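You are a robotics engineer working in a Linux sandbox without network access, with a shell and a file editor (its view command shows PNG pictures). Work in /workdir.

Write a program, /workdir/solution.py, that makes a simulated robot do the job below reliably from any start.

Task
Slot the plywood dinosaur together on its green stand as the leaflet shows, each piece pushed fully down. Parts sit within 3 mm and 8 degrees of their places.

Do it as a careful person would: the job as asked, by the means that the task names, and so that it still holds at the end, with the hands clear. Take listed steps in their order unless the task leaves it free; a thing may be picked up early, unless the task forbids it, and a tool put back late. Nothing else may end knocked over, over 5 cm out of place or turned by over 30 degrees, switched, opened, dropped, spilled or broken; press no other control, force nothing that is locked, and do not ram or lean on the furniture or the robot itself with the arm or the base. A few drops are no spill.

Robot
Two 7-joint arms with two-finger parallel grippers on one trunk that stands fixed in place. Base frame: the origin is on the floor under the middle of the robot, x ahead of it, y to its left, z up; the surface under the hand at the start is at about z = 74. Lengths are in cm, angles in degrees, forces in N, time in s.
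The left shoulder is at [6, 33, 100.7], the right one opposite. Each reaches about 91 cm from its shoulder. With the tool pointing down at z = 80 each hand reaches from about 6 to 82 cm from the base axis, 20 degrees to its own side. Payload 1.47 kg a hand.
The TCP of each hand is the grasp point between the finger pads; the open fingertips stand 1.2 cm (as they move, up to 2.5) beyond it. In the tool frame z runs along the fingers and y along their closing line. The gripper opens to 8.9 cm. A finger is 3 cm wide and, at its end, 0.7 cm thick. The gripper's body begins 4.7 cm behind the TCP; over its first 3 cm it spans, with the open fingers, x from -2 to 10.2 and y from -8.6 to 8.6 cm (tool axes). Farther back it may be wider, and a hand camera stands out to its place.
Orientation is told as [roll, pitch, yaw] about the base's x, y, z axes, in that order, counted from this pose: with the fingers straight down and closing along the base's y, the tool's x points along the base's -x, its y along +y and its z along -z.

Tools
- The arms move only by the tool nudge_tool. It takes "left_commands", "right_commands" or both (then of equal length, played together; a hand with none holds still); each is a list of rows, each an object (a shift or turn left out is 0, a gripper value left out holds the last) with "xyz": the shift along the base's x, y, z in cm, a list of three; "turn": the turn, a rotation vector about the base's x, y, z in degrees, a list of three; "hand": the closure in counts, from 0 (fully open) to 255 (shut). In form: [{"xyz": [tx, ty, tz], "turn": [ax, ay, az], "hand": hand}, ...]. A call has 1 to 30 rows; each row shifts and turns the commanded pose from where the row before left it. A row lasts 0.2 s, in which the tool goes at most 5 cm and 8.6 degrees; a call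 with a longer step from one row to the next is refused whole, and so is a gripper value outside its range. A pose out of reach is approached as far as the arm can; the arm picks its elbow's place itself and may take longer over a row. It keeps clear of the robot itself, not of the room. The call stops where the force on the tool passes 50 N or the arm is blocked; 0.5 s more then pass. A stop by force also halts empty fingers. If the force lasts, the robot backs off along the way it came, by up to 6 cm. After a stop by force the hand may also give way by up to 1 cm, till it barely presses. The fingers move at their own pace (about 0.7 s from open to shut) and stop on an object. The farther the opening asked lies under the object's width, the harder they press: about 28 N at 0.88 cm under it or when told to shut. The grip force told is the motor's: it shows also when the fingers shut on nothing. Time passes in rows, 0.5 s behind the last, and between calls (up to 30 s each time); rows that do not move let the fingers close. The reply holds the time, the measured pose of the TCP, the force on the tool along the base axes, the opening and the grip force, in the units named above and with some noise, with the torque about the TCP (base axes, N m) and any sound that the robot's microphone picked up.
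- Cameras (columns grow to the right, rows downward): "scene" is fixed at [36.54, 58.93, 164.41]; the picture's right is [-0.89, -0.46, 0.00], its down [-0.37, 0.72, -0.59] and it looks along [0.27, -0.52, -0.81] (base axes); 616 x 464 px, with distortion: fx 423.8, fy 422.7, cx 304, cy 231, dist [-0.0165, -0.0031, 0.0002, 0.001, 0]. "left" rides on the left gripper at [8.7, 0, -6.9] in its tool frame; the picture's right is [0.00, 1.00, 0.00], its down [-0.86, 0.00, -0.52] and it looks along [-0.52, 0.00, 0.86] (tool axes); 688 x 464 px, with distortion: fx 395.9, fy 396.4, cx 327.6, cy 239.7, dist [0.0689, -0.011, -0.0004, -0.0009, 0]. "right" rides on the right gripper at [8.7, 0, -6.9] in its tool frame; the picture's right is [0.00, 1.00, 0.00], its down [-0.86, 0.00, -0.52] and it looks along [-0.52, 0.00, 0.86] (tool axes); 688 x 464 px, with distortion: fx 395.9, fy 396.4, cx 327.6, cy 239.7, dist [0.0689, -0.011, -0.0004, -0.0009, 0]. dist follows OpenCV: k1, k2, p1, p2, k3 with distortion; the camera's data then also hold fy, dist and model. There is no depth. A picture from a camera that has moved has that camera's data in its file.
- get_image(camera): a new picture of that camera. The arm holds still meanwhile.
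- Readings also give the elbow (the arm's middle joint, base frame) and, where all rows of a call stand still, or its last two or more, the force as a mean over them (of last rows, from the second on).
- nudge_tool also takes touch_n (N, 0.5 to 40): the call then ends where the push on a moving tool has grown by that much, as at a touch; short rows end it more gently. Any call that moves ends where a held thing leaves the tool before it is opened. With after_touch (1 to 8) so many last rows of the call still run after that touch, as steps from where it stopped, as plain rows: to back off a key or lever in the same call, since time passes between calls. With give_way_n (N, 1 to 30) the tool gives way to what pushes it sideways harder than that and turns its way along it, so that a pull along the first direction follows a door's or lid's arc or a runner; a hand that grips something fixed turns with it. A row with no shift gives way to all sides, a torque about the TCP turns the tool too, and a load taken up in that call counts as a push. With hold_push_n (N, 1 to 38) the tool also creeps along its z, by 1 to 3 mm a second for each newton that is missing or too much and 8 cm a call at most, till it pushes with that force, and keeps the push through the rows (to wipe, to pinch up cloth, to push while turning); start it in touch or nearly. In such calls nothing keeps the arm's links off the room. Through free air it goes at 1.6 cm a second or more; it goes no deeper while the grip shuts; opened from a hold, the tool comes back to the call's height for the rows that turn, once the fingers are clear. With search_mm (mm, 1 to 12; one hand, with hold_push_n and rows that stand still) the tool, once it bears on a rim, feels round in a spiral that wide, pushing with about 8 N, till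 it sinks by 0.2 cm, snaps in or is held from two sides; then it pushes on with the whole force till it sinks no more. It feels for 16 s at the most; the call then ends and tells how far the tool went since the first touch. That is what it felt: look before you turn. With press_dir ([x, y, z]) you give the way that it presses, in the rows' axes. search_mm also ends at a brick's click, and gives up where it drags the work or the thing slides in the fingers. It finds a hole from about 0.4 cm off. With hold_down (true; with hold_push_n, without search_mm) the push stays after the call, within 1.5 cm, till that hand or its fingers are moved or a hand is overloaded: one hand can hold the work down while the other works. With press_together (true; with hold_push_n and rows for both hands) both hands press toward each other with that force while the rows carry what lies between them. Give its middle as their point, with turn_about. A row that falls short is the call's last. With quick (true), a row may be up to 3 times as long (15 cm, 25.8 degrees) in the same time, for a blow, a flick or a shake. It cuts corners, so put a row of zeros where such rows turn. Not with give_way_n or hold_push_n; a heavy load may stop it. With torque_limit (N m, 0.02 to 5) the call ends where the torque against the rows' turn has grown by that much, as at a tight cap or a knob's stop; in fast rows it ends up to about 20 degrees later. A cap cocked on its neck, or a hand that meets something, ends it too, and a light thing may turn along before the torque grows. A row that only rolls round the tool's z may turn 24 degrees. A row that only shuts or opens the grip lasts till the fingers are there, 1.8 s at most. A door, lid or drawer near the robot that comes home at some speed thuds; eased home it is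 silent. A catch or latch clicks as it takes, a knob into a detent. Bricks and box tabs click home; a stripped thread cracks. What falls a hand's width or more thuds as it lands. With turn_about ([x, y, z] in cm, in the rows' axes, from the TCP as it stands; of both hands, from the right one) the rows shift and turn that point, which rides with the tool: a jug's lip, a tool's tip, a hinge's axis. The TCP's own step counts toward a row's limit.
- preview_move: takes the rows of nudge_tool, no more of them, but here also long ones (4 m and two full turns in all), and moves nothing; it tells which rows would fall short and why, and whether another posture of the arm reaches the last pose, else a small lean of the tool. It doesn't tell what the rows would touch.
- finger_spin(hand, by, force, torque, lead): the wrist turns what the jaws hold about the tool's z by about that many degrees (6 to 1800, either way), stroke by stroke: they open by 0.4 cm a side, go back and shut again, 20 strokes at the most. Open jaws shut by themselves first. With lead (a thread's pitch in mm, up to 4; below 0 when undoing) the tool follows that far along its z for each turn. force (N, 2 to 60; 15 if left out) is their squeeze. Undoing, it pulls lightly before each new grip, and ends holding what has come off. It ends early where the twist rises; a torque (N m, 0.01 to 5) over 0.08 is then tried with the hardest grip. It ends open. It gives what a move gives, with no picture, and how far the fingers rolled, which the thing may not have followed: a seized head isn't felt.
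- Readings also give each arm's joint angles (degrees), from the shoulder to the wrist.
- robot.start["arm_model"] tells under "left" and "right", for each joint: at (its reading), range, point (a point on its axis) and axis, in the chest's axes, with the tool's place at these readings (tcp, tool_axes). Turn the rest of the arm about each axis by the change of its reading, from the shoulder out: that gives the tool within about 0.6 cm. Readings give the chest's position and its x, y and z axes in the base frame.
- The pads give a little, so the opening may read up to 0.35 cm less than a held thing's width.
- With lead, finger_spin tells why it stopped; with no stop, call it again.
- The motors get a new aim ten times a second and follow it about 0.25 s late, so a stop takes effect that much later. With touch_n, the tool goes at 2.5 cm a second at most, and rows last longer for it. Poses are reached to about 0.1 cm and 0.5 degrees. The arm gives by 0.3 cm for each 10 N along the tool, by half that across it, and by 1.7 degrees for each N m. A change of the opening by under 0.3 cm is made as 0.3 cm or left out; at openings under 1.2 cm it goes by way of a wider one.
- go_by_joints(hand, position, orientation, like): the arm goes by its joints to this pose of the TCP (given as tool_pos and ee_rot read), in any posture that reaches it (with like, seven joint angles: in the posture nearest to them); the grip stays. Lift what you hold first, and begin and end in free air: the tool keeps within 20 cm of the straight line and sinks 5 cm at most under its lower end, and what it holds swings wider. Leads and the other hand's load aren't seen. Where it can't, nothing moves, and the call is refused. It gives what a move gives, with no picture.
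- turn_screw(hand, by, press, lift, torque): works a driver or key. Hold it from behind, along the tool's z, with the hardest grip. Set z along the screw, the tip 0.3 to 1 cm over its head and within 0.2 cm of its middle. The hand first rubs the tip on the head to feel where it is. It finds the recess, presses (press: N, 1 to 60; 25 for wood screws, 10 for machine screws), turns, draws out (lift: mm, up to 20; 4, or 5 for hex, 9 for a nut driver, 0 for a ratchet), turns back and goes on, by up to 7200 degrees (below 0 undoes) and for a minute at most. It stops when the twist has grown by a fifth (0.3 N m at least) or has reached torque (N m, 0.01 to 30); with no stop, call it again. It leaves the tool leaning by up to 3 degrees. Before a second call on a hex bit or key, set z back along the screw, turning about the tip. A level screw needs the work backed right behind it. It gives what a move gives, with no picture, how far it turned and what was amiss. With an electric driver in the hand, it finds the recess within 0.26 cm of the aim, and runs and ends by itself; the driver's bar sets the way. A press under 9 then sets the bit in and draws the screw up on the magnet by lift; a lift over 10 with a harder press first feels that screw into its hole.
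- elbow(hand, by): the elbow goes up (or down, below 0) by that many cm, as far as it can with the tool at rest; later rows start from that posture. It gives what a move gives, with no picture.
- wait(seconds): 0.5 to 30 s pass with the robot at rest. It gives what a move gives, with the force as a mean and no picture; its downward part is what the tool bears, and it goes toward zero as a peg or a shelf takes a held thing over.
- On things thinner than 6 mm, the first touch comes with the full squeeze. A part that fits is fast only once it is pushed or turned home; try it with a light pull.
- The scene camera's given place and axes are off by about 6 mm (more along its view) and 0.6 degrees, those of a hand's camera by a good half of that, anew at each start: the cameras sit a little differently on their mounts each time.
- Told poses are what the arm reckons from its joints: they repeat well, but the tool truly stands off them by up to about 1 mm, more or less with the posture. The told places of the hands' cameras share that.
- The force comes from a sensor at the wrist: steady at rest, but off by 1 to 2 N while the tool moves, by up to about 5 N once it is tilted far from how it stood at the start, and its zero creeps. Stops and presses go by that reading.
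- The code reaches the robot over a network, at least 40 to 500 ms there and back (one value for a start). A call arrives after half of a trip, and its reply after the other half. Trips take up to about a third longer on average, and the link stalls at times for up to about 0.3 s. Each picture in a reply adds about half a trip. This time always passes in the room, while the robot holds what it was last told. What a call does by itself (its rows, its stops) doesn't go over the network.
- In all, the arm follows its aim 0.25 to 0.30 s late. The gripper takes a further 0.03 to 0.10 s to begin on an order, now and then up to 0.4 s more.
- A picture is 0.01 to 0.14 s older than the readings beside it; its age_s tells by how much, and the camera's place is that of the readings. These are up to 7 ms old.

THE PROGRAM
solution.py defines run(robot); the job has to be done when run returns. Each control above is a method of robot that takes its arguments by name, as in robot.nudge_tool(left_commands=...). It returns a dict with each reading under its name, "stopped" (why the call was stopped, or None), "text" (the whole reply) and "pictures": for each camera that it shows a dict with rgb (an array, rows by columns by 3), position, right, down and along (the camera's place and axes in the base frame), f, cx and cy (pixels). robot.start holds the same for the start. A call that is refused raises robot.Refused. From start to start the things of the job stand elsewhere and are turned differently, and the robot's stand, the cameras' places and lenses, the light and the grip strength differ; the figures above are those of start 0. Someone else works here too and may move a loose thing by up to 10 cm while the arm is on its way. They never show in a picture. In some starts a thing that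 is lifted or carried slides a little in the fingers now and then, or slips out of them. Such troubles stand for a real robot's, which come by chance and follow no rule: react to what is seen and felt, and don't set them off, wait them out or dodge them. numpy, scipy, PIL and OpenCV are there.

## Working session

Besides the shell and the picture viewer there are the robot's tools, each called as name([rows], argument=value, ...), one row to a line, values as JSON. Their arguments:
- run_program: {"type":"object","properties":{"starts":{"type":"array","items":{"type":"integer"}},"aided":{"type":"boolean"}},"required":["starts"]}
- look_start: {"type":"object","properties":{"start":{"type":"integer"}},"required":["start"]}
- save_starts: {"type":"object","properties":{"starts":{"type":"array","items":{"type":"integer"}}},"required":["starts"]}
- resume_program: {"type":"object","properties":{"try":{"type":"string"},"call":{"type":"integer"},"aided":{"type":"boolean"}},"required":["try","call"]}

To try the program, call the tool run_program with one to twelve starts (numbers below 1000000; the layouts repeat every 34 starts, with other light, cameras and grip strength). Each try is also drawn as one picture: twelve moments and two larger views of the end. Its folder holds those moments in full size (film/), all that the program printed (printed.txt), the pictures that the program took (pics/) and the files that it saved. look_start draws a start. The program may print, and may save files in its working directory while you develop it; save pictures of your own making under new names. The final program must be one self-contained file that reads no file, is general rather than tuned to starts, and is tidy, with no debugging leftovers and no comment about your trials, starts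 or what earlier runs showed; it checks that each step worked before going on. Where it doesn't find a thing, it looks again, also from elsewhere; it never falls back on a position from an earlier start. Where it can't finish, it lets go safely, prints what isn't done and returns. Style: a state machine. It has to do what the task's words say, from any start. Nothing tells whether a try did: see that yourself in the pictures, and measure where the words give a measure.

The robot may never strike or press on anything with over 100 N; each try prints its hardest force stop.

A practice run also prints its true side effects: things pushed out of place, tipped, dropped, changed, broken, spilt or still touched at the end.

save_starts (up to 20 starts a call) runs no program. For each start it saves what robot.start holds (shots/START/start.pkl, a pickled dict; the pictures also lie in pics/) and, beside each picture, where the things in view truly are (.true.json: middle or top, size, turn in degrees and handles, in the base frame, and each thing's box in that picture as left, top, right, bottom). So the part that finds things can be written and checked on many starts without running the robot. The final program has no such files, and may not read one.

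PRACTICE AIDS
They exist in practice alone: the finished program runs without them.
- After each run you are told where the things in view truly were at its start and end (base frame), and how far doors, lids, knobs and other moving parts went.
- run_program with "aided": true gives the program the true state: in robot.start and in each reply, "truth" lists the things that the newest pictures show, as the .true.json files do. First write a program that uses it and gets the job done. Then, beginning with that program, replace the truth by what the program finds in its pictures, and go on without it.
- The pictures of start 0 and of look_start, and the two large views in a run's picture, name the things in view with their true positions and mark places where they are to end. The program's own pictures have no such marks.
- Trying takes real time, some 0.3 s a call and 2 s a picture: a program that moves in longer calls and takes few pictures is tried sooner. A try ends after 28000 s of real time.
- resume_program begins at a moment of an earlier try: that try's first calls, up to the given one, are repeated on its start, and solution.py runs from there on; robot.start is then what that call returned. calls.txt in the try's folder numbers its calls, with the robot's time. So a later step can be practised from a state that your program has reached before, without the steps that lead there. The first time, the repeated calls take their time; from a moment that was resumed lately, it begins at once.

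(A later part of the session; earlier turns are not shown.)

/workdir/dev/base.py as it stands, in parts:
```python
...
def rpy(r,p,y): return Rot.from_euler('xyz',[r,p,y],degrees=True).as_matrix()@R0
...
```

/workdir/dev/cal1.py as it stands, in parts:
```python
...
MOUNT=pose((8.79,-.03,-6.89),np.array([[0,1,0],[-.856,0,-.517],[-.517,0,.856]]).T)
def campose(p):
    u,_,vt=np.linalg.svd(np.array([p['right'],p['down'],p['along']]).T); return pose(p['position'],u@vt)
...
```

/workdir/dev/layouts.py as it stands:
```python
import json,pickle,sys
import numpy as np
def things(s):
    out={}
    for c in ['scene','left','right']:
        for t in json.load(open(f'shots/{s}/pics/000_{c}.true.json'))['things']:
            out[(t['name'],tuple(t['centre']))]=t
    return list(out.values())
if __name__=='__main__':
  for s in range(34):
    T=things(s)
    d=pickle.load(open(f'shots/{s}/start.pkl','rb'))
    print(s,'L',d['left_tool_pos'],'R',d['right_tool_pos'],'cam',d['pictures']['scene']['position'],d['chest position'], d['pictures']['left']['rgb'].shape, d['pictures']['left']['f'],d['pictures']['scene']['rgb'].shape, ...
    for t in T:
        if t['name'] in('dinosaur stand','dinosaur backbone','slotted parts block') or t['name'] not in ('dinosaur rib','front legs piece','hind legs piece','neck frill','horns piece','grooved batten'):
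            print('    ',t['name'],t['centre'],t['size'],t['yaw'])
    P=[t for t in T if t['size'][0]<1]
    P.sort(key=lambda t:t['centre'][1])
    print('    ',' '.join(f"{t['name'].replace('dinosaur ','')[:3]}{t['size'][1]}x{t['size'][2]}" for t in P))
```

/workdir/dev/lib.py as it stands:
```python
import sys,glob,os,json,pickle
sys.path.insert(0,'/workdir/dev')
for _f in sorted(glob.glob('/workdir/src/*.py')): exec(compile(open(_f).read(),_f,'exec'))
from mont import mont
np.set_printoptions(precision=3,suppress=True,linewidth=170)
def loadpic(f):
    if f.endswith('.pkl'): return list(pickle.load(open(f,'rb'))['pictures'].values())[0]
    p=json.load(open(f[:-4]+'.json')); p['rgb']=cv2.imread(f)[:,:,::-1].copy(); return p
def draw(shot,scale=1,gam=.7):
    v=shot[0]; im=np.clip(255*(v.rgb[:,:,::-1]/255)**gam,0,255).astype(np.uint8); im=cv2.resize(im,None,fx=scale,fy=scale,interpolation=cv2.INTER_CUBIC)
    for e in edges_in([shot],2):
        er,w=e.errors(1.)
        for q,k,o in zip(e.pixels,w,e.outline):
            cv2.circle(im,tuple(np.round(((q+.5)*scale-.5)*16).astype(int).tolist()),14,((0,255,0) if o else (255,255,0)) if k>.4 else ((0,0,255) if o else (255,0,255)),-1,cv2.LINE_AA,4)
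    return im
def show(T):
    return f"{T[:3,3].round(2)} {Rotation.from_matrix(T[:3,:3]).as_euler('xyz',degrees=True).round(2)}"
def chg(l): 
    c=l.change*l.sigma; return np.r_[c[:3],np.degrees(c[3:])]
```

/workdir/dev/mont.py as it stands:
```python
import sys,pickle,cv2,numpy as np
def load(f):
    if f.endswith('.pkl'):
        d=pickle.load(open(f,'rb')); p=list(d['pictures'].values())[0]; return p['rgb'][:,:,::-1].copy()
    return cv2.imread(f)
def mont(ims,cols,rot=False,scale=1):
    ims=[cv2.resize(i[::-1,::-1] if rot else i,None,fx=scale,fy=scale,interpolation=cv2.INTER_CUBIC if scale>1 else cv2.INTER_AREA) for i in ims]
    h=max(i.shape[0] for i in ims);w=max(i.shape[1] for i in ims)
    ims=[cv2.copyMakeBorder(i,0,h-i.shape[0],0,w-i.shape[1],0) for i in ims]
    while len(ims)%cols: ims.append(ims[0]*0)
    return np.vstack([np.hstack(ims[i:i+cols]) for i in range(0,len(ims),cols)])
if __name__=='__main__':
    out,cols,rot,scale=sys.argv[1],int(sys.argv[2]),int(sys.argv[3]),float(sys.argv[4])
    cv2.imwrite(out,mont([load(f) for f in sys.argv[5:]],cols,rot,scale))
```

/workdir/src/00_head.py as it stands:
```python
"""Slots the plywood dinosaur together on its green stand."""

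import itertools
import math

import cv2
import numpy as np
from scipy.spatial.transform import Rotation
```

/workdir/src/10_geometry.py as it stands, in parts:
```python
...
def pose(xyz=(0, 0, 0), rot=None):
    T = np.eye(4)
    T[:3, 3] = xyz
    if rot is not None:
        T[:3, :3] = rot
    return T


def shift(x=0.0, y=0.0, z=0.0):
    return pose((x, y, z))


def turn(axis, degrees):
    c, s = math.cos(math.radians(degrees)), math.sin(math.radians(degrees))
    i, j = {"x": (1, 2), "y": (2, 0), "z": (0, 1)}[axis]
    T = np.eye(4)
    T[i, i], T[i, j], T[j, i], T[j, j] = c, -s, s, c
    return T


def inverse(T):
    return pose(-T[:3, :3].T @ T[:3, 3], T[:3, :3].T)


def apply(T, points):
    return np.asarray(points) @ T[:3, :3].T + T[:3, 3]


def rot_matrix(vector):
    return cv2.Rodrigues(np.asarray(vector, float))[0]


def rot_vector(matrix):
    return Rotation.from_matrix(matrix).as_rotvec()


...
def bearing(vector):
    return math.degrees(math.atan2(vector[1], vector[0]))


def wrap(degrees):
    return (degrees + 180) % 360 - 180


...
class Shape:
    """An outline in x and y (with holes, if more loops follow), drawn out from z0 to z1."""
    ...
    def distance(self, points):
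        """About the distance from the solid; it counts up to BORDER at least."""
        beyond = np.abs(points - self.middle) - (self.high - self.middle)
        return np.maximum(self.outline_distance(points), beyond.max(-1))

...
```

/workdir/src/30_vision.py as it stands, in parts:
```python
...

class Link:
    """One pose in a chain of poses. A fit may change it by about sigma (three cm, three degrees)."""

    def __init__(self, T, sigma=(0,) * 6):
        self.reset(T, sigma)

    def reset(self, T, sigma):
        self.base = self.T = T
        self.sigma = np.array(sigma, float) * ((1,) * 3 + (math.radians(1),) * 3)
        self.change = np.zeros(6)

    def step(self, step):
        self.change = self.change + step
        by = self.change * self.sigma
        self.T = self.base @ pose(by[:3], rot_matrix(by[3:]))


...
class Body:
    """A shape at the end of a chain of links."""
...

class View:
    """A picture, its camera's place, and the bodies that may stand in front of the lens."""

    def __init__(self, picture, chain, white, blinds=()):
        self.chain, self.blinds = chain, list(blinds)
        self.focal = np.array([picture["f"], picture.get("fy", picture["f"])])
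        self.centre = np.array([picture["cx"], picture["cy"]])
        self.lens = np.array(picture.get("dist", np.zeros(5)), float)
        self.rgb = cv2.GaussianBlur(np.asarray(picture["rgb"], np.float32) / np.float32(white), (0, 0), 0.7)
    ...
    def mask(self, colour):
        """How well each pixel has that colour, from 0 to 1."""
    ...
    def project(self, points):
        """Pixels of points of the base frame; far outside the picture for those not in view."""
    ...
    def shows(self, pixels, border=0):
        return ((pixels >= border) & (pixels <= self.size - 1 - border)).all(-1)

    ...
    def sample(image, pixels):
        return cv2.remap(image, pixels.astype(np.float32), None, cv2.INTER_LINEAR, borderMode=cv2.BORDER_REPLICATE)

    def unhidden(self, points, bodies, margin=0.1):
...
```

View /workdir/view/a.png

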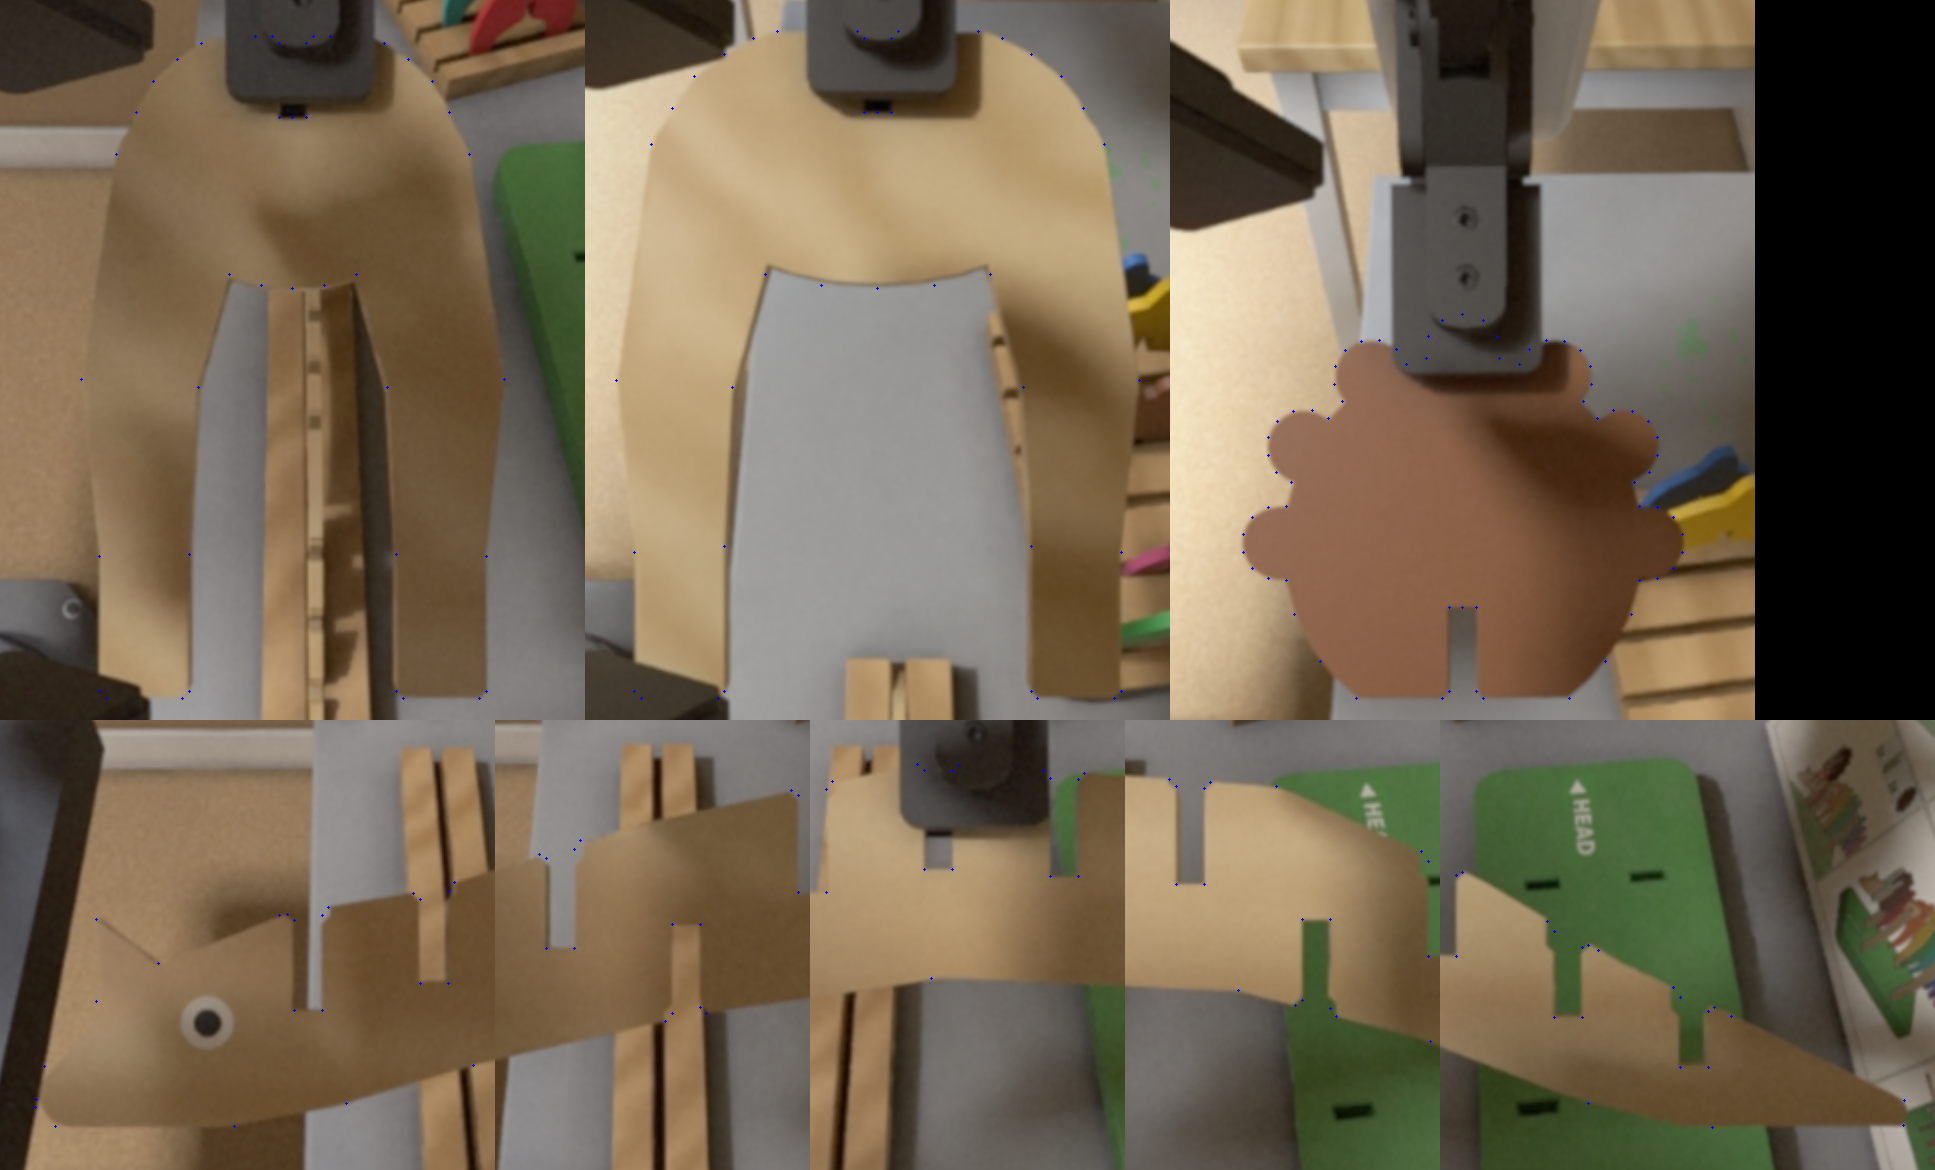

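```bash
cd /workdir && cat > src/20_parts.py <<'E'


def arc(centre, radii, start, end, count):
    angles = np.radians(np.linspace(start, end, count))
    return list(np.stack([np.cos(angles), np.sin(angles)], 1) * radii + centre)


def mirrored(half):
    return [(x, y) for x, y in half] + [(-x, y) for x, y in half[::-1] if x > 1e-6]


# ---------------------------------------------------------------- the kit
# A piece's own frame has x across it, y up from its lowest edge and z through the ply.
# The stand's frame has x toward the tail and z up from the table.

PLY = 0.6
SLOT = 0.31
CHAMFER = 0.15
UPRIGHT = turn("x", 90)
CROSSWISE = turn("z", 90) @ UPRIGHT
FLIP = turn("y", 180)

# Hue (degrees), its tolerance, and the least and the most saturation.
COLOURS = {
    "wood": (33, 7, 0.36, 0.68), "stand": (105, 17, 0.42, 0.8), "grey": (0, 360, -1, 0.2),
    "red": (0, 7, 0.6, 1), "orange": (20, 6, 0.75, 1), "yellow": (44, 6, 0.7, 1),
    "green": (120, 16, 0.42, 1), "teal": (172, 18, 0.4, 1), "blue": (220, 14, 0.35, 1),
    "purple": (277, 22, 0.35, 1), "pink": (341, 10, 0.45, 0.85), "brown": (20, 6, 0.45, 0.78),
    "white": (0, 360, -1, 0.3),
}

# The backbone's twelve slots from the head to the tail, and the height of each one's end.
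STATIONS = ["horns", "frill", "red rib", "front legs", "orange rib", "yellow rib", "green rib", "teal rib",
            "hind legs", "blue rib", "purple rib", "pink rib"]
STATION_X = dict(zip(STATIONS, 2.8 * (np.arange(12) - 5.5)))
STATION_SEAT = dict(zip(STATIONS, (2.54, 3.16, 3.94, 4.46, 5.17, 5.69, 5.52, 5.36, 4.56, 3.76, 2.4, 1.3)))
BACKBONE_ON_STAND = shift(0.4, 0, 9.04)
GROOVES = 3.5 * (np.arange(6) - 2.5)
GROOVE_FLOOR = 0.8

LEAFLET = ["front legs", "hind legs", "backbone", "orange rib", "red rib", "teal rib", "green rib", "yellow rib",
           "pink rib", "purple rib", "blue rib", "horns", "frill"]

# Height, end of the slot, and the outer and inner ellipse (half width, half height, height of the middle).
RIBS = {
    "red": (9.6, 4.98, (4.0, 5.24, 2.75), (2.6, 2.77, 0.73)),
    "orange": (10.96, 6.19, (5.0, 5.95, 3.4), (3.62, 3.79, 0.88)),
    "yellow": (11.81, 6.96, (5.7, 6.35, 3.84), (4.3, 4.44, 1.03)),
    "green": (11.35, 6.58, (5.4, 6.12, 3.63), (4.0, 4.04, 1.02)),
    "teal": (10.42, 5.71, (4.7, 5.68, 3.13), (3.33, 3.39, 0.8)),
    "blue": (8.71, 4.19, (3.5, 4.78, 2.31), (2.15, 2.23, 0.46)),
    "purple": (7.72, 3.4, (2.8, 4.25, 1.87), (1.43, 1.52, 0.39)),
    "pink": (6.64, 2.69, (2.2, 3.55, 1.48), (0.82, 1.08, 0.23)),
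}


def slot_side(seat, mouth):
    """Half of a slot on a piece's middle line, from its end to its mouth."""
    return [(0, seat), (SLOT, seat), (SLOT, mouth + math.copysign(CHAMFER, seat - mouth)), (SLOT + CHAMFER, mouth)]


def rib_outline(height, seat, outer, inner):
    def flank(ellipse, top_x):
        a, b, middle = ellipse
        return arc((0, middle), (a, b), -math.degrees(math.asin(middle / b)),
                   math.degrees(math.acos(top_x / a)), int(3 + 2.5 * b))
    arch = flank(inner, SLOT + CHAMFER)
    knob = arc((0, height - 0.7), (0.7, 0.7), 17, 90, 4)
    return mirrored(slot_side(seat, arch[-1][1]) + arch[-2::-1] + flank(outer, 1.08) + knob)


def legs_outline(height, foot, shoulder):
    leg = [(-1.9, 9.4), (-1.2, 6.9), (-1, 3.2), (-1, CHAMFER), (CHAMFER - 1, 0), (1 - CHAMFER, 0), (1, CHAMFER),
           (1, 3.2), (1.4, 7.07)]
    belly = [(0, 9.1), (foot / 2 - 0.95, 9.18)]
    return mirrored(belly + [(foot + x, y) for x, y in leg] + shoulder + slot_side(height - 1.8, height)[::-1])


def frill_outline():
    half = slot_side(2.0, 0) + arc((0, 3.43), (4.03, 4.25), -54, -22, 3)
    for angle, lobe in zip((0, 30, 60), arc((0, 3.43), (4.06, 4.25), 0, 60, 3)):
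        half += arc(lobe, (0.83, 0.83), angle - 100, angle + 100, 8)
    return mirrored(half + arc((0, 7.68), (0.83, 0.83), -10, 90, 4))


def horns_outline():
    return mirrored(slot_side(1.8, 0) + [(1.7, 0), (2, 0.3), (2, 3.8), (2.3, 6), (1.92, 7.82), (1.7, 8.1), (1.46, 8.1),
                                         (1.31, 7.82), (1.13, 6.2), (0.55, 4.8), (0, 4.8)])


def backbone_outline():
    back = [(-21.47, 0.6), (-21.27, 1.3), (-20.1, 2.76), (-20.1, 4.57), (-18.74, 3.59), (-16.04, 4.66), (-12.72, 5.21),
            (-9.24, 6.37), (-4.24, 7.55), (-1.63, 8.06), (6.11, 7.53), (9.82, 5.88), (13.26, 3.89), (16.24, 2.43),
            (20.05, 0.56)]
    belly = [(-21.47, 0.4), (-21, 0), (-17.05, 0), (-14.54, 0.49), (-11.74, 1.34), (-7.04, 2.41), (-1.56, 3.26),
             (5.26, 3), (9.54, 1.86), (13.04, 0.5), (15.8, 0), (20.05, 0)]

    def slotted(line, names, inward):
        points = [p for p in line if all(abs(p[0] - STATION_X[name]) > 0.55 for name in names)]
        for name in names:
            x, seat = STATION_X[name], STATION_SEAT[name]
            xs = x + np.array([-SLOT - CHAMFER, -SLOT, SLOT, SLOT + CHAMFER])
            mouth = list(zip(xs, np.interp(xs, *zip(*line)) + inward * CHAMFER * np.array([0, 1, 1, 0])))
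            at = sum(p[0] < x for p in points)
            points[at:at] = mouth[:2] + [(x - SLOT, seat), (x + SLOT, seat)] + mouth[2:]
        return points

    legs = [name for name in STATIONS if name.endswith("legs")]
    return slotted(back, [name for name in STATIONS if name not in legs], -1) + slotted(belly, legs, 1)[::-1]


def stand_shape():
    corners = [(13.8, 5.3), (-13.8, 5.3), (-13.8, -5.3), (13.8, -5.3)]
    outline = [p for i, corner in enumerate(corners) for p in arc(corner, (2.2, 2.2), 90 * i, 90 * i + 90, 7)]
    return Shape([outline], 0, 2.6, "stand")


def grooved_shape(width, length, grooves):
    top = [(x + side * 0.375, z) for x in grooves
           for side, z in ((-1, 2.2), (-1, GROOVE_FLOOR), (1, GROOVE_FLOOR), (1, 2.2))]
    outline = [(-width / 2, 0), (-width / 2, 2.2)] + top + [(width / 2, 2.2), (width / 2, 0)]
    return Shape([outline], -length / 2, length / 2, "wood", 0.5)


class Base(Body):
    """What pieces stand in: the stand, a slotted block or the grooved batten."""

    def __init__(self, name, shape, attitude, size, grooves=()):
        self.name, self.size, self.grooves = name, size, grooves
        self.link = Link(np.eye(4))
        self.found = False
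        super().__init__(shape, self.link, Link(attitude))

    def put(self, x, y, z, yaw, doubt):
        self.link.reset(shift(x, y, z) @ turn("z", yaw), (doubt, doubt, 0.05, 0.05, 0.05, 4 * doubt))

    @property
    def place(self):
        return self.link.T[0, 3], self.link.T[1, 3], bearing(self.link.T[:, 0])


class Piece(Body):
    """A plywood piece. Goal is its pose on the stand; it meets its slot `stroke` above that."""

    def __init__(self, name, outline, colour, goal, stroke, bite):
        super().__init__(Shape([outline], -PLY / 2, PLY / 2, colour))
        self.name, self.goal, self.stroke, self.bite = name, goal, stroke, bite
        self.turns = [np.eye(4)] if name == "backbone" else [np.eye(4), FLIP]
        self.holder = self.link = None

    def attach(self, holder, T, sigma):
        """From now on the piece goes with the holder, at about the pose T in the holder's frame."""
        self.holder, self.link = holder, Link(T, sigma)
        self.chain = (holder.link, self.link)


def make_bases():
    block = grooved_shape(21.5, 13, GROOVES)
    grooves = [shift(x, 0, GROOVE_FLOOR) @ CROSSWISE for x in GROOVES]
    return [Base("stand", stand_shape(), np.eye(4), (32, 15, 2.6)),
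            Base("batten", grooved_shape(5, 42, [0]), CROSSWISE, (42, 5, 2.2), [shift(z=GROOVE_FLOOR) @ UPRIGHT]),
            Base("block", block, UPRIGHT, (21.5, 13, 2.2), grooves),
            Base("block", block, UPRIGHT, (21.5, 13, 2.2), grooves)]


def make_pieces():
    def crossing(name, outline, colour, seat, stroke, bite):
        goal = BACKBONE_ON_STAND @ shift(STATION_X[name], 0, STATION_SEAT[name] - seat) @ CROSSWISE
        return Piece(name, outline, colour, goal, stroke, bite)

    front = legs_outline(14.7, 3.3, [(3.93, 12.1), (3.48, 13), (3.1, 13.7), (2.56, 14.2), (2.02, 14.55), (1.3, 14.7)])
    hind = legs_outline(14.8, 4.4, [(5.03, 12.3), (4.56, 13.1), (4.08, 13.8), (3.42, 14.3), (2.78, 14.65), (2.2, 14.8)])
    pieces = [crossing("front legs", front, "wood", 12.9, 2.0, 3.5),
              crossing("hind legs", hind, "wood", 13.0, 2.0, 3.5),
              Piece("backbone", backbone_outline(), "wood", BACKBONE_ON_STAND @ UPRIGHT, 4.0, 3.5),
              crossing("horns", horns_outline(), "white", 1.8, 4.2, 3.0),
              crossing("frill", frill_outline(), "brown", 2.0, 4.3, 3.0)]
    pieces += [crossing(f"{colour} rib", rib_outline(*rib), colour, rib[1], 4.2, 2.2) for colour, rib in RIBS.items()]
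    return sorted(pieces, key=lambda piece: LEAFLET.index(piece.name))
E
cat > dev/reach.py <<'E'
from lib import *
from layouts import things
P=make_pieces(); W={(9.4,14.7):'front legs',(11.6,14.8):'hind legs',(8.0,9.6):'red rib',(10.0,10.9):'orange rib',(11.4,11.8):'yellow rib',(10.8,11.3):'green rib',(9.4,10.4):'teal rib',(7.0,8.7):'blue rib',(5.6,7.7):'purple rib',(4.4,6.6):'pink rib',(9.8,8.5):'frill',(4.6,8.1):'horns',(.6,8.1):'backbone'}
def stretch(T,sh):
    d=apply(inverse(T),sh)-(0,0,-24.7); return np.hypot(np.hypot(d[0],d[1])-7.6,d[2]), bearing(-d)
for p in P: print(p.name,(p.goal[2,3]+p.shape.high[1]+74).round(2),end='; ')
print()
for s in range(34):
    T=things(s); st=[t for t in T if 'stand' in t['name']][0]; S=shift(*st['centre'][:2],74)@turn('z',st['yaw'])
    src={}
    for t in T:
        n=W.get(tuple(t['size'][1:]))
        if n: src[n]=shift(*t['centre'][:2],74.8)@turn('z',t['yaw'])@(CROSSWISE if n!='backbone' else shift(.7)@UPRIGHT)
    out=[]
    for p in P:
        if p.name not in src: continue
        best=None
        for tilt in range(0,70,5):
            for h,sh in(('L',(6,33,100.7)),('R',(6,-33,100.7))):
                for f in (np.eye(4),FLIP):
                    for g in p.turns:
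                        G=f@shift(0,p.shape.high[1]-p.bite)@turn('z',tilt)@UPRIGHT@shift(z=-2.5)
                        r=[stretch(X,sh) for X in(src[p.name]@G,shift(z=10)@src[p.name]@G,S@p.goal@g@G,shift(z=max(p.stroke+1.5,20.5-p.goal[2,3] if p.stroke>4 else 0))@S@p.goal@g@G)]
                        if max(x[0] for x in r)<63.3 and max(abs(x[1]) for x in r)<150: best=best or f'{h}{tilt}'
        out.append(f'{p.name[:3]}:{best}')
    bb=P[2]; pts=apply(S@bb.goal,bb.shape.points)
    cl={p.name[:3]:round(float(min(p.shape.distance(apply(inverse(shift(z=z)@src[p.name]),pts)).min() for z in (0,2,4))),1) for p in P[3:] if p.name in src}
    print(s,' '.join(out),{k:v for k,v in cl.items() if v<3})
E
python3 dev/reach.py
```

```text
Traceback (most recent call last):
  File "/workdir/dev/reach.py", line 1, in <module>
    from lib import *
  File "/workdir/dev/lib.py", line 3, in <module>
    for _f in sorted(glob.glob('/workdir/src/*.py')): exec(compile(open(_f).read(),_f,'exec'))
                                                      ~~~~^^^^^^^^^^^^^^^^^^^^^^^^^^^^^^^^^^^^
  File "/workdir/src/20_parts.py", line 125, in <module>
    class Base(Body):
               ^^^^
NameError: name 'Body' is not defined
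```

```bash
cd /workdir && python3 - <<'E'
v=open('src/30_vision.py').read()
a=v.index('class Link'); b=v.index('class View')
open('src/10_geometry.py','a').write('\n\n'+v[a:b].rstrip()+'\n')
open('src/30_vision.py','w').write(v[:a]+v[b:])
E
python3 dev/reach.py
```

```text
front legs 89.3; hind legs 89.4; backbone 91.06; orange rib 92.98; red rib 91.6; teal rib 93.11; green rib 93.33; yellow rib 93.58; pink rib 88.29; purple rib 89.76; blue rib 91.32; horns 91.88; frill 92.71; 
0 fro:L0 hin:R0 bac:L0 ora:L0 red:L0 tea:L0 gre:R15 yel:R15 pin:R0 pur:L10 blu:R5 hor:L0 fri:R25 {}
1 fro:L5 hin:L10 bac:L0 ora:L5 red:L0 tea:L0 gre:L5 yel:L15 pin:L5 pur:L5 blu:L15 hor:L0 fri:L10 {}
2 fro:L0 hin:R0 bac:L0 ora:L0 red:L0 tea:L0 gre:L5 yel:R15 pin:R0 pur:L0 blu:R5 hor:L0 fri:L25 {}
3 fro:L10 hin:L10 bac:L0 ora:L10 red:L15 tea:L5 gre:L10 yel:L15 pin:L5 pur:L15 blu:L20 hor:L15 fri:L15 {'gre': 2.3}
4 fro:L0 hin:L5 bac:L0 ora:L0 red:L0 tea:L0 gre:L0 yel:L15 pin:L0 pur:L0 blu:L20 hor:L0 fri:L5 {'red': 0.5, 'gre': 1.0}
5 fro:L0 hin:R25 bac:L0 ora:L0 red:L0 tea:L5 gre:L25 yel:L45 pin:R20 pur:L15 blu:R30 hor:L0 fri:L40 {}
6 fro:L0 hin:R0 bac:L0 ora:L0 red:L0 tea:L0 gre:L15 yel:R25 pin:R0 pur:L0 blu:R5 hor:L0 fri:L30 {}
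7 fro:L0 hin:L35 bac:L0 ora:L5 red:L5 tea:L5 gre:L15 yel:L55 pin:L20 pur:L0 blu:R45 hor:L10 fri:L40 {}
8 fro:L0 hin:L5 bac:L0 ora:L0 red:L0 tea:L0 gre:L0 yel:L10 pin:L0 pur:L0 blu:L10 hor:L0 fri:L5 {'gre': 1.3}
9 fro:L0 hin:R20 bac:L0 ora:L5 red:L0 tea:L5 gre:L25 yel:R45 pin:R20 pur:L10 blu:R25 hor:L5 fri:L45 {}
10 fro:L0 hin:R20 bac:L0 ora:L0 red:L0 tea:L5 gre:L25 yel:L40 pin:R15 pur:L5 blu:R25 hor:L0 fri:L35 {'gre': 1.4}
11 fro:L0 hin:R0 bac:L0 ora:L0 red:L0 tea:L0 gre:L10 yel:L30 pin:R0 pur:L0 blu:R5 hor:L0 fri:L20 {'red': 1.2}
12 fro:L0 hin:R25 bac:L20 ora:L10 red:L10 tea:L15 gre:L20 yel:L40 pin:R15 pur:L15 blu:R25 hor:L10 fri:L30 {}
13 fro:L0 hin:L0 bac:L0 ora:L0 red:L0 tea:L0 gre:L0 yel:L10 pin:L0 pur:L0 blu:L15 hor:L0 fri:L0 {}
14 fro:L0 hin:R15 bac:L0 ora:L5 red:L0 tea:L10 gre:R35 yel:R45 pin:R15 pur:L10 blu:R20 hor:L0 fri:None {}
15 fro:L5 hin:R25 bac:L0 ora:L0 red:L0 tea:L10 gre:L30 yel:R45 pin:R25 pur:L15 blu:R30 hor:L0 fri:None {}
16 fro:L5 hin:L10 bac:L0 ora:L5 red:L0 tea:L0 gre:L5 yel:L15 pin:L5 pur:L5 blu:L15 hor:L5 fri:L10 {}
17 fro:L0 hin:L0 bac:L0 ora:L0 red:L0 tea:L0 gre:L0 yel:L5 pin:L0 pur:L0 blu:L5 hor:L0 fri:L0 {'gre': 2.1}
18 fro:L0 hin:R5 bac:L0 ora:L0 red:L0 tea:L0 gre:L0 yel:R40 pin:L0 blu:R15 fri:L45 {'red': 2.9}
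19 fro:L0 hin:R0 bac:L0 ora:L0 red:L0 tea:L5 gre:L25 yel:R30 pin:R0 pur:L5 blu:R10 hor:L0 fri:R60 {'red': 2.0}
20 fro:L0 hin:L5 bac:L0 ora:L0 red:L0 tea:L0 gre:L0 yel:L25 pin:L0 pur:L0 blu:R25 hor:L0 fri:L10 {'red': 1.8, 'gre': 0.2}
21 fro:L0 hin:L20 bac:L0 ora:L5 red:L5 tea:L10 gre:L10 yel:L35 pin:L20 pur:L15 blu:R25 hor:L0 fri:L25 {}
22 fro:L15 hin:R25 bac:L0 ora:L25 red:L45 tea:L0 gre:L25 yel:R35 pin:L25 pur:L0 blu:R35 hor:None fri:R40 {}
23 fro:L0 hin:R5 bac:L0 ora:L0 red:L0 tea:L0 gre:L0 yel:L35 pin:L0 pur:L0 blu:R10 hor:L0 fri:L20 {'red': 2.6}
24 fro:L10 hin:R15 bac:L0 ora:L20 red:L35 tea:L0 gre:L15 yel:R25 pin:L20 pur:L0 blu:R25 hor:L55 fri:R20 {}
25 fro:L0 hin:L0 bac:L0 ora:L0 red:L0 tea:L0 gre:L0 yel:L30 pin:L0 pur:L0 blu:R20 hor:L0 fri:L5 {'red': 1.9, 'gre': 2.7}
26 fro:L0 hin:R10 bac:L0 ora:L0 red:L0 tea:L0 gre:L5 yel:L55 pin:R5 pur:L0 blu:R15 hor:L0 fri:L30 {}
27 fro:L5 hin:L40 bac:L0 ora:L10 red:L10 tea:L5 gre:L10 yel:None pin:L15 pur:L15 blu:R45 hor:L10 fri:None {'gre': 2.0}
28 fro:L0 hin:L0 bac:L0 ora:L0 red:L0 tea:L0 gre:L0 yel:L0 pin:L0 pur:L0 blu:L5 hor:L0 fri:L0 {'red': 1.2, 'gre': 2.0}
29 fro:L0 hin:L5 bac:L0 ora:L5 red:L0 tea:L0 gre:L0 yel:L15 pin:L0 pur:L15 blu:L20 hor:L10 fri:L5 {'gre': 2.0}
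30 fro:L0 hin:L5 bac:L0 ora:L0 red:L0 tea:L0 gre:L0 yel:L15 pin:L5 pur:L0 blu:L15 hor:L0 fri:L5 {}
31 fro:L0 hin:L15 bac:L0 ora:L10 red:L5 tea:L10 gre:L10 yel:L25 pin:L10 pur:L10 blu:L30 hor:L5 fri:L15 {'red': 2.0}
32 fro:L0 hin:R30 bac:L0 ora:L10 red:L10 tea:L5 gre:L25 yel:None pin:R20 pur:L15 blu:R35 hor:L10 fri:L65 {}
33 fro:L0 hin:R5 bac:L0 ora:L0 red:L0 tea:L10 gre:L25 yel:R30 pin:R5 pur:L15 blu:R10 hor:L0 fri:R45 {'red': 1.5, 'gre': 1.8}
```

```bash
cd /workdir && cat > dev/chk2.py <<'E'
from fs import *
M={'left':[],'right':[]}
for f in sorted(glob.glob('runs/008_start30/*.pkl')):
    d=pickle.load(open(f,'rb')); h=list(d['pictures'])[0]
    T=pose(d['pose'][h+'_tool_pos'],rpy(*d['pose'][h+'_ee_rot'])); X=inverse(T)@campose(d['pictures'][h])
    M[h].append(np.r_[X[:3,3],np.degrees(rot_vector(MOUNT[:3,:3].T@X[:3,:3]))])
for h in M: print(h,np.median(M[h],0),np.std(M[h],0))
for s in(30,1,2,3,4):
    d=pickle.load(open(f'shots/{s}/start.pkl','rb'))
    for h in M:
        X=inverse(pose(d[h+'_tool_pos'],rpy(*d[h+'_ee_rot'])))@campose(d['pictures'][h]); print(s,h,X[:3,3],np.degrees(rot_vector(MOUNT[:3,:3].T@X[:3,:3])))
print([ (d['pose']['left_elbow'][2],d['pose']['right_elbow'][2]) for d in (pickle.load(open(f,'rb')) for f in sorted(glob.glob('runs/008_start30/*far.pkl')))])
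E
python3 dev/chk2.py
```

```text
left [ 8.763 -0.017 -6.843 -0.03   0.026  0.066] [0.024 0.028 0.032 0.058 0.069 0.067]
right [ 8.798 -0.035 -6.912 -0.022  0.04   0.037] [0.02  0.021 0.016 0.051 0.068 0.066]
30 left [ 8.77  -0.015 -6.86 ] [ 0.005 -0.034  0.042]
30 right [ 8.818 -0.01  -6.895] [ 0.025 -0.1    0.028]
1 left [ 8.76  -0.033 -6.86 ] [-0.036  0.014 -0.003]
1 right [ 8.802 -0.027 -6.935] [-0.033  0.022  0.039]
2 left [ 8.74 -0.03 -6.84] [ 0.075 -0.167  0.012]
2 right [ 8.806 -0.021 -6.901] [ 0.1   -0.113  0.022]
3 left [ 8.768 -0.01  -6.845] [0.033 0.056 0.074]
3 right [ 8.81 -0.03 -6.94] [ 0.013 -0.003  0.099]
4 left [ 8.792 -0.05  -6.865] [0.005 0.027 0.032]
4 right [ 8.83  -0.038 -6.92 ] [-0.028 -0.027 -0.051]
[(111.2, 130.0), (111.3, 111.4), (123.41, 130.4), (111.11, 119.0), (111.13, 121.01), (115.39, 130.4), (128.81, 130.4), (111.28, 119.89), (120.6, 130.4), (130.0, 130.4), (121.6, 111.41), (120.69, 130.4), (111.2, 121.6)]
```

```bash
cd /workdir && cat > src/40_arm.py <<'E'


# ---------------------------------------------------------------- the arms

DOWN = turn("y", 180)
TIP = 2.5
FULL_OPENING = 8.9
WRIST_BEHIND, WRIST_ASIDE, LONGEST_STRETCH = 24.7, 7.6, 63.3
ROW_CM, ROW_DEGREES, ROWS_A_CALL = 4.0, 8.0, 30

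# The hand: fingers as seen along the tool's x (from the pad's lower edge), the rest as seen along its y.
ALONG_X = pose(rot=[[0, 0, 1], [1, 0, 0], [0, 1, 0]])
FINGER = [Shape([[(0, 0), (0.72, 0), (0.72, -4), (0, -4)]], -1.6, 1.6, None),
          Shape([[(0.7, -1.3), (1.45, -1.3), (1.45, -4), (0.7, -4)]], -0.9, 0.9, None),
          Shape([[(0, -3.9), (1.7, -3.9), (3.5, -5.7), (4.4, -8), (4.4, -10), (0, -10)]], -1.9, 1.9, None, 0.5)]
PALM = [Shape([[(-2, -4.7), (2, -4.7), (4.5, -9), (4.5, -28), (-6.5, -28), (-6.5, -11), (-2, -7.7)]], -5, 5, None, 0.6),
        Shape([[(7, -7.5), (10.2, -5.6), (12, -8.7), (4, -17), (4, -12)]], -2, 2, None, 0.6)]


def finger_bodies(T, opening):
    tip = TIP - 5.5 + math.sqrt(5.5 ** 2 - (opening / 2 - 0.85) ** 2)
    return [Body(shape, Link(T @ turn("z", side) @ shift(0, opening / 2, tip) @ ALONG_X))
            for side in (0, 180) for shape in FINGER]


def hand_bodies(T, opening):
    return finger_bodies(T, opening) + [Body(shape, Link(T @ UPRIGHT)) for shape in PALM]


def camera_pose(picture):
    u, _, vt = np.linalg.svd(np.array([picture["right"], picture["down"], picture["along"]]).T)
    return pose(picture["position"], u @ vt)


def colour_cast(rgb):
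    """The colour that the camera gives to grey, from the table and the other pale things."""
    pixels = np.asarray(rgb, float)[::4, ::4].reshape(-1, 3) + 1
    cast = np.ones(3)
    for most in (0.3, 0.15):
        even = pixels / cast
        pale = pixels[(even.min(1) > (1 - most) * even.max(1)) & (even.max(1) > np.percentile(even.max(1), 25))]
        if len(pale) > 200:
            cast = np.median(pale / pale.mean(1, keepdims=True), 0)
    return cast


class Trouble(Exception):
    """A step did not go as it should."""


class Arm:
    """One arm with its gripper and camera."""

    def __init__(self, robot, side):
        self.robot, self.side = robot, side
        self.sign = 1 if side == "left" else -1
        start = robot.start
        chest = pose(start["chest position"], np.array(start["chest axes"]).T)
        self.shoulder = apply(chest, start["arm_model"][side]["point"][0])
        self.link = Link(np.eye(4))
        self._read(start)
        picture = start["pictures"][side]
        self.white = colour_cast(picture["rgb"])
        self.mounts = [inverse(self.T) @ camera_pose(picture)]
        self.mount = self.mounts[0]
        self.mount_error = Link(np.eye(4), (0.25,) * 6)

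    @property
    def T(self):
        return self.link.T

    def _read(self, reply):
        def value(name):
            return reply[f"{self.side}_{name}"]
        attitude = Rotation.from_euler("xyz", value("ee_rot"), degrees=True).as_matrix()
        self.link.reset(pose(value("tool_pos"), attitude) @ DOWN, (0,) * 6)
        self.force, self.torque = np.array(value("wrist_force")), np.array(value("wrist_torque"))
        self.opening, self.joints, self.elbow = value("grip_width"), value("joint angles"), value("elbow")
        self.stopped = reply["stopped"]

    # Seeing

    def look(self):
        picture = self.robot.get_image(camera=self.side)["pictures"][self.side]
        camera = camera_pose(picture)
        self.mounts.append(inverse(self.T) @ camera)
        mounts = np.array(self.mounts)
        self.mount = pose(mounts[:, :3, 3].mean(0), Rotation.from_matrix(mounts[:, :3, :3]).mean().as_matrix())
        self.link.reset(camera @ inverse(self.mount), (0,) * 6)
        return View(picture, (Link(camera, (0.04,) * 6), self.mount_error), self.white,
                    finger_bodies(self.T, self.opening))

    def sighting(self, point, distance, heading, tilt):
        """The tool pose at which the camera looks at the point. Tilt leans the tool away from the camera's side."""
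        T = turn("z", heading) @ turn("y", tilt) @ DOWN
        return shift(*(point - apply(T @ self.mount, (0, 0, distance)))) @ T

    # Reaching

    def stretch(self, T):
        """From the shoulder to the wrist (cm), and how far the last joint is off its middle (degrees)."""
        to_wrist = (0, 0, -WRIST_BEHIND) - apply(inverse(T), self.shoulder)
        return math.hypot(math.hypot(*to_wrist[:2]) - WRIST_ASIDE, to_wrist[2]), -bearing(to_wrist)

    def reaches(self, T):
        length, roll = self.stretch(T)
        return 25 < length < LONGEST_STRETCH and abs(roll) < 145

    def way_to(self, target, count):
        """Poses on the straight way to the target, turning the way round that the last joint allows."""
        def heading(T, roll):
            about = bearing(apply(T, (0, 0, -WRIST_BEHIND)) - self.shoulder) + 180 + roll
            level = T @ DOWN
            return about + wrap(bearing((level[0, 0] + level[1, 1], level[1, 0] - level[0, 1])) - about)
        first, last = heading(self.T, self.sign * self.joints[6]), heading(target, self.stretch(target)[1])
        start, end = (turn("z", -first) @ self.T)[:3, :3], (turn("z", -last) @ target)[:3, :3]
        swing = rot_vector(end @ start.T)
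        return [shift(*(self.T[:3, 3] + t * (target - self.T)[:3, 3])) @ turn("z", first + t * (last - first))
                @ pose(rot=rot_matrix(t * swing) @ start) for t in np.linspace(0, 1, count)]

    # Moving

    def nudge(self, rows, **options):
        self._read(self.robot.nudge_tool(**{f"{self.side}_commands": rows}, **options))
        return not self.stopped

    def move(self, *poses, step=ROW_CM, opening=None, **options):
        """Goes through the poses; False where a call was stopped."""
        poses = [self.T, *poses]
        gaps = np.array([gap(a, b) for a, b in zip(poses, poses[1:])]) / (step, ROW_DEGREES)
        marks = np.append(0, np.cumsum(gaps.max(1) + 1e-6))
        stops = np.linspace(0, marks[-1], math.ceil(marks[-1]) + 1)
        places = np.stack([np.interp(stops, marks, [T[axis, 3] for T in poses]) for axis in range(3)], 1)
        attitudes = Slerp(marks, Rotation.from_matrix([T[:3, :3] for T in poses]))(stops)
        turns = (attitudes[1:] * attitudes[:-1].inv()).as_rotvec(degrees=True)
        rows = [{"xyz": xyz.tolist(), "turn": by.tolist()} for xyz, by in zip(np.diff(places, axis=0), turns)]
        if opening is not None:
            rows[0]["hand"] = self._counts(opening)
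        return all(self.nudge(rows[i:i + ROWS_A_CALL], **options) for i in range(0, len(rows), ROWS_A_CALL))

    def rise(self, by, **options):
        return self.move(shift(z=by) @ self.T, **options)

    @staticmethod
    def _counts(opening):
        return round(float(np.interp(opening, (0, 0.4, 1.6, FULL_OPENING), (255, 240, 209, 0))))

    def set_opening(self, opening):
        return self.nudge([{"hand": self._counts(opening)}])
E
sed -i 's/import Rotation$/import Rotation, Slerp/' src/00_head.py
cat > src/50_scene.py <<'E'


# ---------------------------------------------------------------- what is where

TABLE_Z = 74.0
MAP_CELL = 0.5
MAP_X, MAP_Y = np.arange(15, 105, MAP_CELL), np.arange(-70, 105, MAP_CELL)

# How far a piece may be off its nominal pose: along and about its own x, y and z.
IN_GROOVE = (0.4, 0.02, 0.05, 1.0, 0.3, 0.05)
IN_HAND = (0.1, 0.1, 0.03, 0.3, 0.3, 0.3)
IN_PLACE = (0.03, 0.05, 0.03, 0.3, 0.2, 0.2)


class TableMap:
    """The views' colours, laid onto a level plane."""

    def __init__(self, views, z):
        points = np.stack(np.broadcast_arrays(MAP_X[None], MAP_Y[:, None], z), -1)
        self.views = [(view, view.project(points)) for view in views]
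        self.seen = []
        for view, pixels in self.views:
            seen = view.shows(pixels)
            seen[seen] = view.unhidden(points[seen], [], 0.3)
            steepness = (view.T[2, 3] - z) / np.linalg.norm(view.T[:3, 3] - points, axis=-1)
            self.seen.append(seen * steepness ** 6)

    def share(self, *colours):
        total = sum(seen * view.sample(np.max([view.mask(colour) for colour in colours], 0), pixels)
                    for (view, pixels), seen in zip(self.views, self.seen))
        return (total / (sum(self.seen) + 0.01)).astype(np.float32)

    @staticmethod
    def matches(image, distance, radius, yaws, count):
        """Where an outline (given by its distance function) is best filled by the image and not overrun by it."""
        steps = np.arange(-round(radius / MAP_CELL), round(radius / MAP_CELL) + 1) * MAP_CELL
        around = np.stack(np.broadcast_arrays(steps[None], steps[:, None], 0.0), -1)
        scores = []
        for yaw in yaws:
            outside = distance(apply(turn("z", -yaw), around))
            inner, ring = outside < -0.1, (outside > 0.4) & (outside < 2.5)
            kernel = (inner / inner.sum() - ring / ring.sum()).astype(np.float32)
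            scores.append(cv2.filter2D(image, -1, kernel, borderType=cv2.BORDER_CONSTANT))
        best, which = np.max(scores, 0), np.argmax(scores, 0)
        for _ in range(count):
            row, column = np.unravel_index(best.argmax(), best.shape)
            if best[row, column] > 0.3:
                yield MAP_X[column], MAP_Y[row], yaws[which[row, column]]
            cv2.circle(best, (int(column), int(row)), round(2.5 / MAP_CELL), -1, -1)


class Scene:
    """The bases and the pieces, kept up to date from pictures."""

    def __init__(self):
        self.bases, self.pieces = make_bases(), make_pieces()
        self.stand = self.bases[0]
        self.backbone = next(piece for piece in self.pieces if piece.name == "backbone")

    def bodies(self, without=()):
        known = [base for base in self.bases if base.found] + [piece for piece in self.pieces if piece.holder]
        return [body for body in known if body not in without]

    def group(self, base):
        return [base] + [piece for piece in self.pieces if piece.holder is base]

    def shots(self, views, bodies):
        return [(view, bodies, self.bodies(without=bodies)) for view in views]

    def agreement(self, views, *bodies):
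        return agreement(self.shots(views, bodies))

    def refit(self, views, base, reaches=(6, 3, 2)):
        """Fits a base and its pieces anew, from near where they were. Tells how well they agree."""
        x, y, yaw = base.place
        base.put(x, y, TABLE_Z, yaw, doubt=0.5)
        group = self.group(base)
        fit(self.shots(views, group), [base.link], reaches)
        fit(self.shots(views, group), [body.link for body in group], (3, 2))
        return self.agreement(views, *group)

    def find_base(self, views, base):
        """Searches the whole table for a base, with the pieces that it is known to hold."""
        length, width, height = base.size
        colours = set(COLOURS) - {"grey", "white", "stand", "green"} if base.name == "block" else [base.shape.colour]
        image = TableMap(views, TABLE_Z + height).share(*colours)
        twins = [other for other in self.bases if other is not base and other.found and other.name == base.name]
        before, tried = base.place, []
        for x, y, yaw in TableMap.matches(image, lambda p: (np.abs(p[..., :2]) - (length / 2, width / 2)).max(-1),
                                          math.hypot(length, width) / 2 + 3, np.arange(0, 180, 3), 4):
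            if any(math.dist((x, y), twin.place[:2]) < width - 2 for twin in twins):
                continue
            for end in (0, 180):
                base.put(x, y, TABLE_Z, yaw + end, doubt=1)
                fit(self.shots(views, self.group(base)), [base.link], (10, 6, 3, 2))
                if base is not self.stand or self.head_mark_lead(views) > 0:
                    tried.append((self.agreement(views, *self.group(base)), base.place))
        score, (x, y, yaw) = max(tried + [(0.35, before)])
        base.put(x, y, TABLE_Z, yaw, doubt=0.5)
        base.found = base.found or score > 0.35
        return score > 0.35

    def head_mark_lead(self, views):
        """How much more white print the stand shows at its head end than at its tail end."""
        patch = np.stack(np.broadcast_arrays(np.arange(8.5, 15, 0.1)[None], np.arange(-1.5, 1.5, 0.1)[:, None], 2.6), -1)
        print_at = {0: [0], 180: [0]}
        for view, end in itertools.product(views, print_at):
            points = apply(self.stand.T @ turn("z", end), patch).reshape(-1, 3)
            pixels = view.project(points)
            seen = view.shows(pixels) & view.unhidden(points, self.bodies(without=[self.stand]), 0.3)
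            if seen.mean() > 0.3:
                print_at[end].append(1 - view.sample(view.mask("stand"), pixels[None, seen]).mean())
        return max(print_at[180]) - max(print_at[0])

    def find_stored(self, views, pieces):
        """Finds in which groove each of the pieces stands."""
        options = []
        for piece, base in itertools.product(pieces, self.bases):
            if base.found and (piece is self.backbone) == (base.name == "batten"):
                for (slot, groove), way in itertools.product(enumerate(base.grooves), [np.eye(4), FLIP][:3 - len(piece.turns)]):
                    trial = Body(piece.shape, base.link, Link(groove @ way, IN_GROOVE))
                    shots = self.shots(views, [trial])
                    fit(shots, [trial.chain[1]], (5, 2))
                    options.append((agreement(shots), piece, base, slot, groove @ way, trial.chain[1].change))
        taken = set()
        for score, piece, base, slot, T, change in sorted(options, key=lambda option: -option[0]):
            if score > 0.3 and not {piece, (base, slot)} & taken:
                taken |= {piece, (base, slot)}
                piece.attach(base, T, IN_GROOVE)
                piece.link.step(change)
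        return options
E
cat > dev/ex5.py <<'E'

import pickle
def run(robot):
    arms=[Arm(robot,'left'),Arm(robot,'right')]
    L,R=arms
    def go(a,T): 
        a.move(*a.way_to(T,20))
        print(a.side,[round(x,1) for x in a.stretch(T)],[round(x,2) for x in gap(a.T,T)],a.joints[6],a.elbow[2],a.stopped,file=log)
    log=open('log.txt','w')
    for a in arms: a.rise(112-a.T[2,3])
    go(R,R.sighting(np.array([60,-20,76]),48,180,25)); R.look()
    go(L,L.sighting(np.array([60,20,76]),48,180,25)); L.look()
    go(L,L.sighting(np.array([60,52,76]),48,180,25)); L.look()
    r=robot.preview_move(left_commands=[{'xyz':[10,0,-10]},{'xyz':[30,0,0]}]); print({k:v for k,v in r.items() if k!='truth'},file=log)
    r=robot.preview_move(left_commands=[{'xyz':[1,0,-10]}]); print({k:v for k,v in r.items() if k!='truth'},file=log)
    log.close()
E
cat src/*.py dev/ex5.py > solution.py
```

```text
(no output)
```

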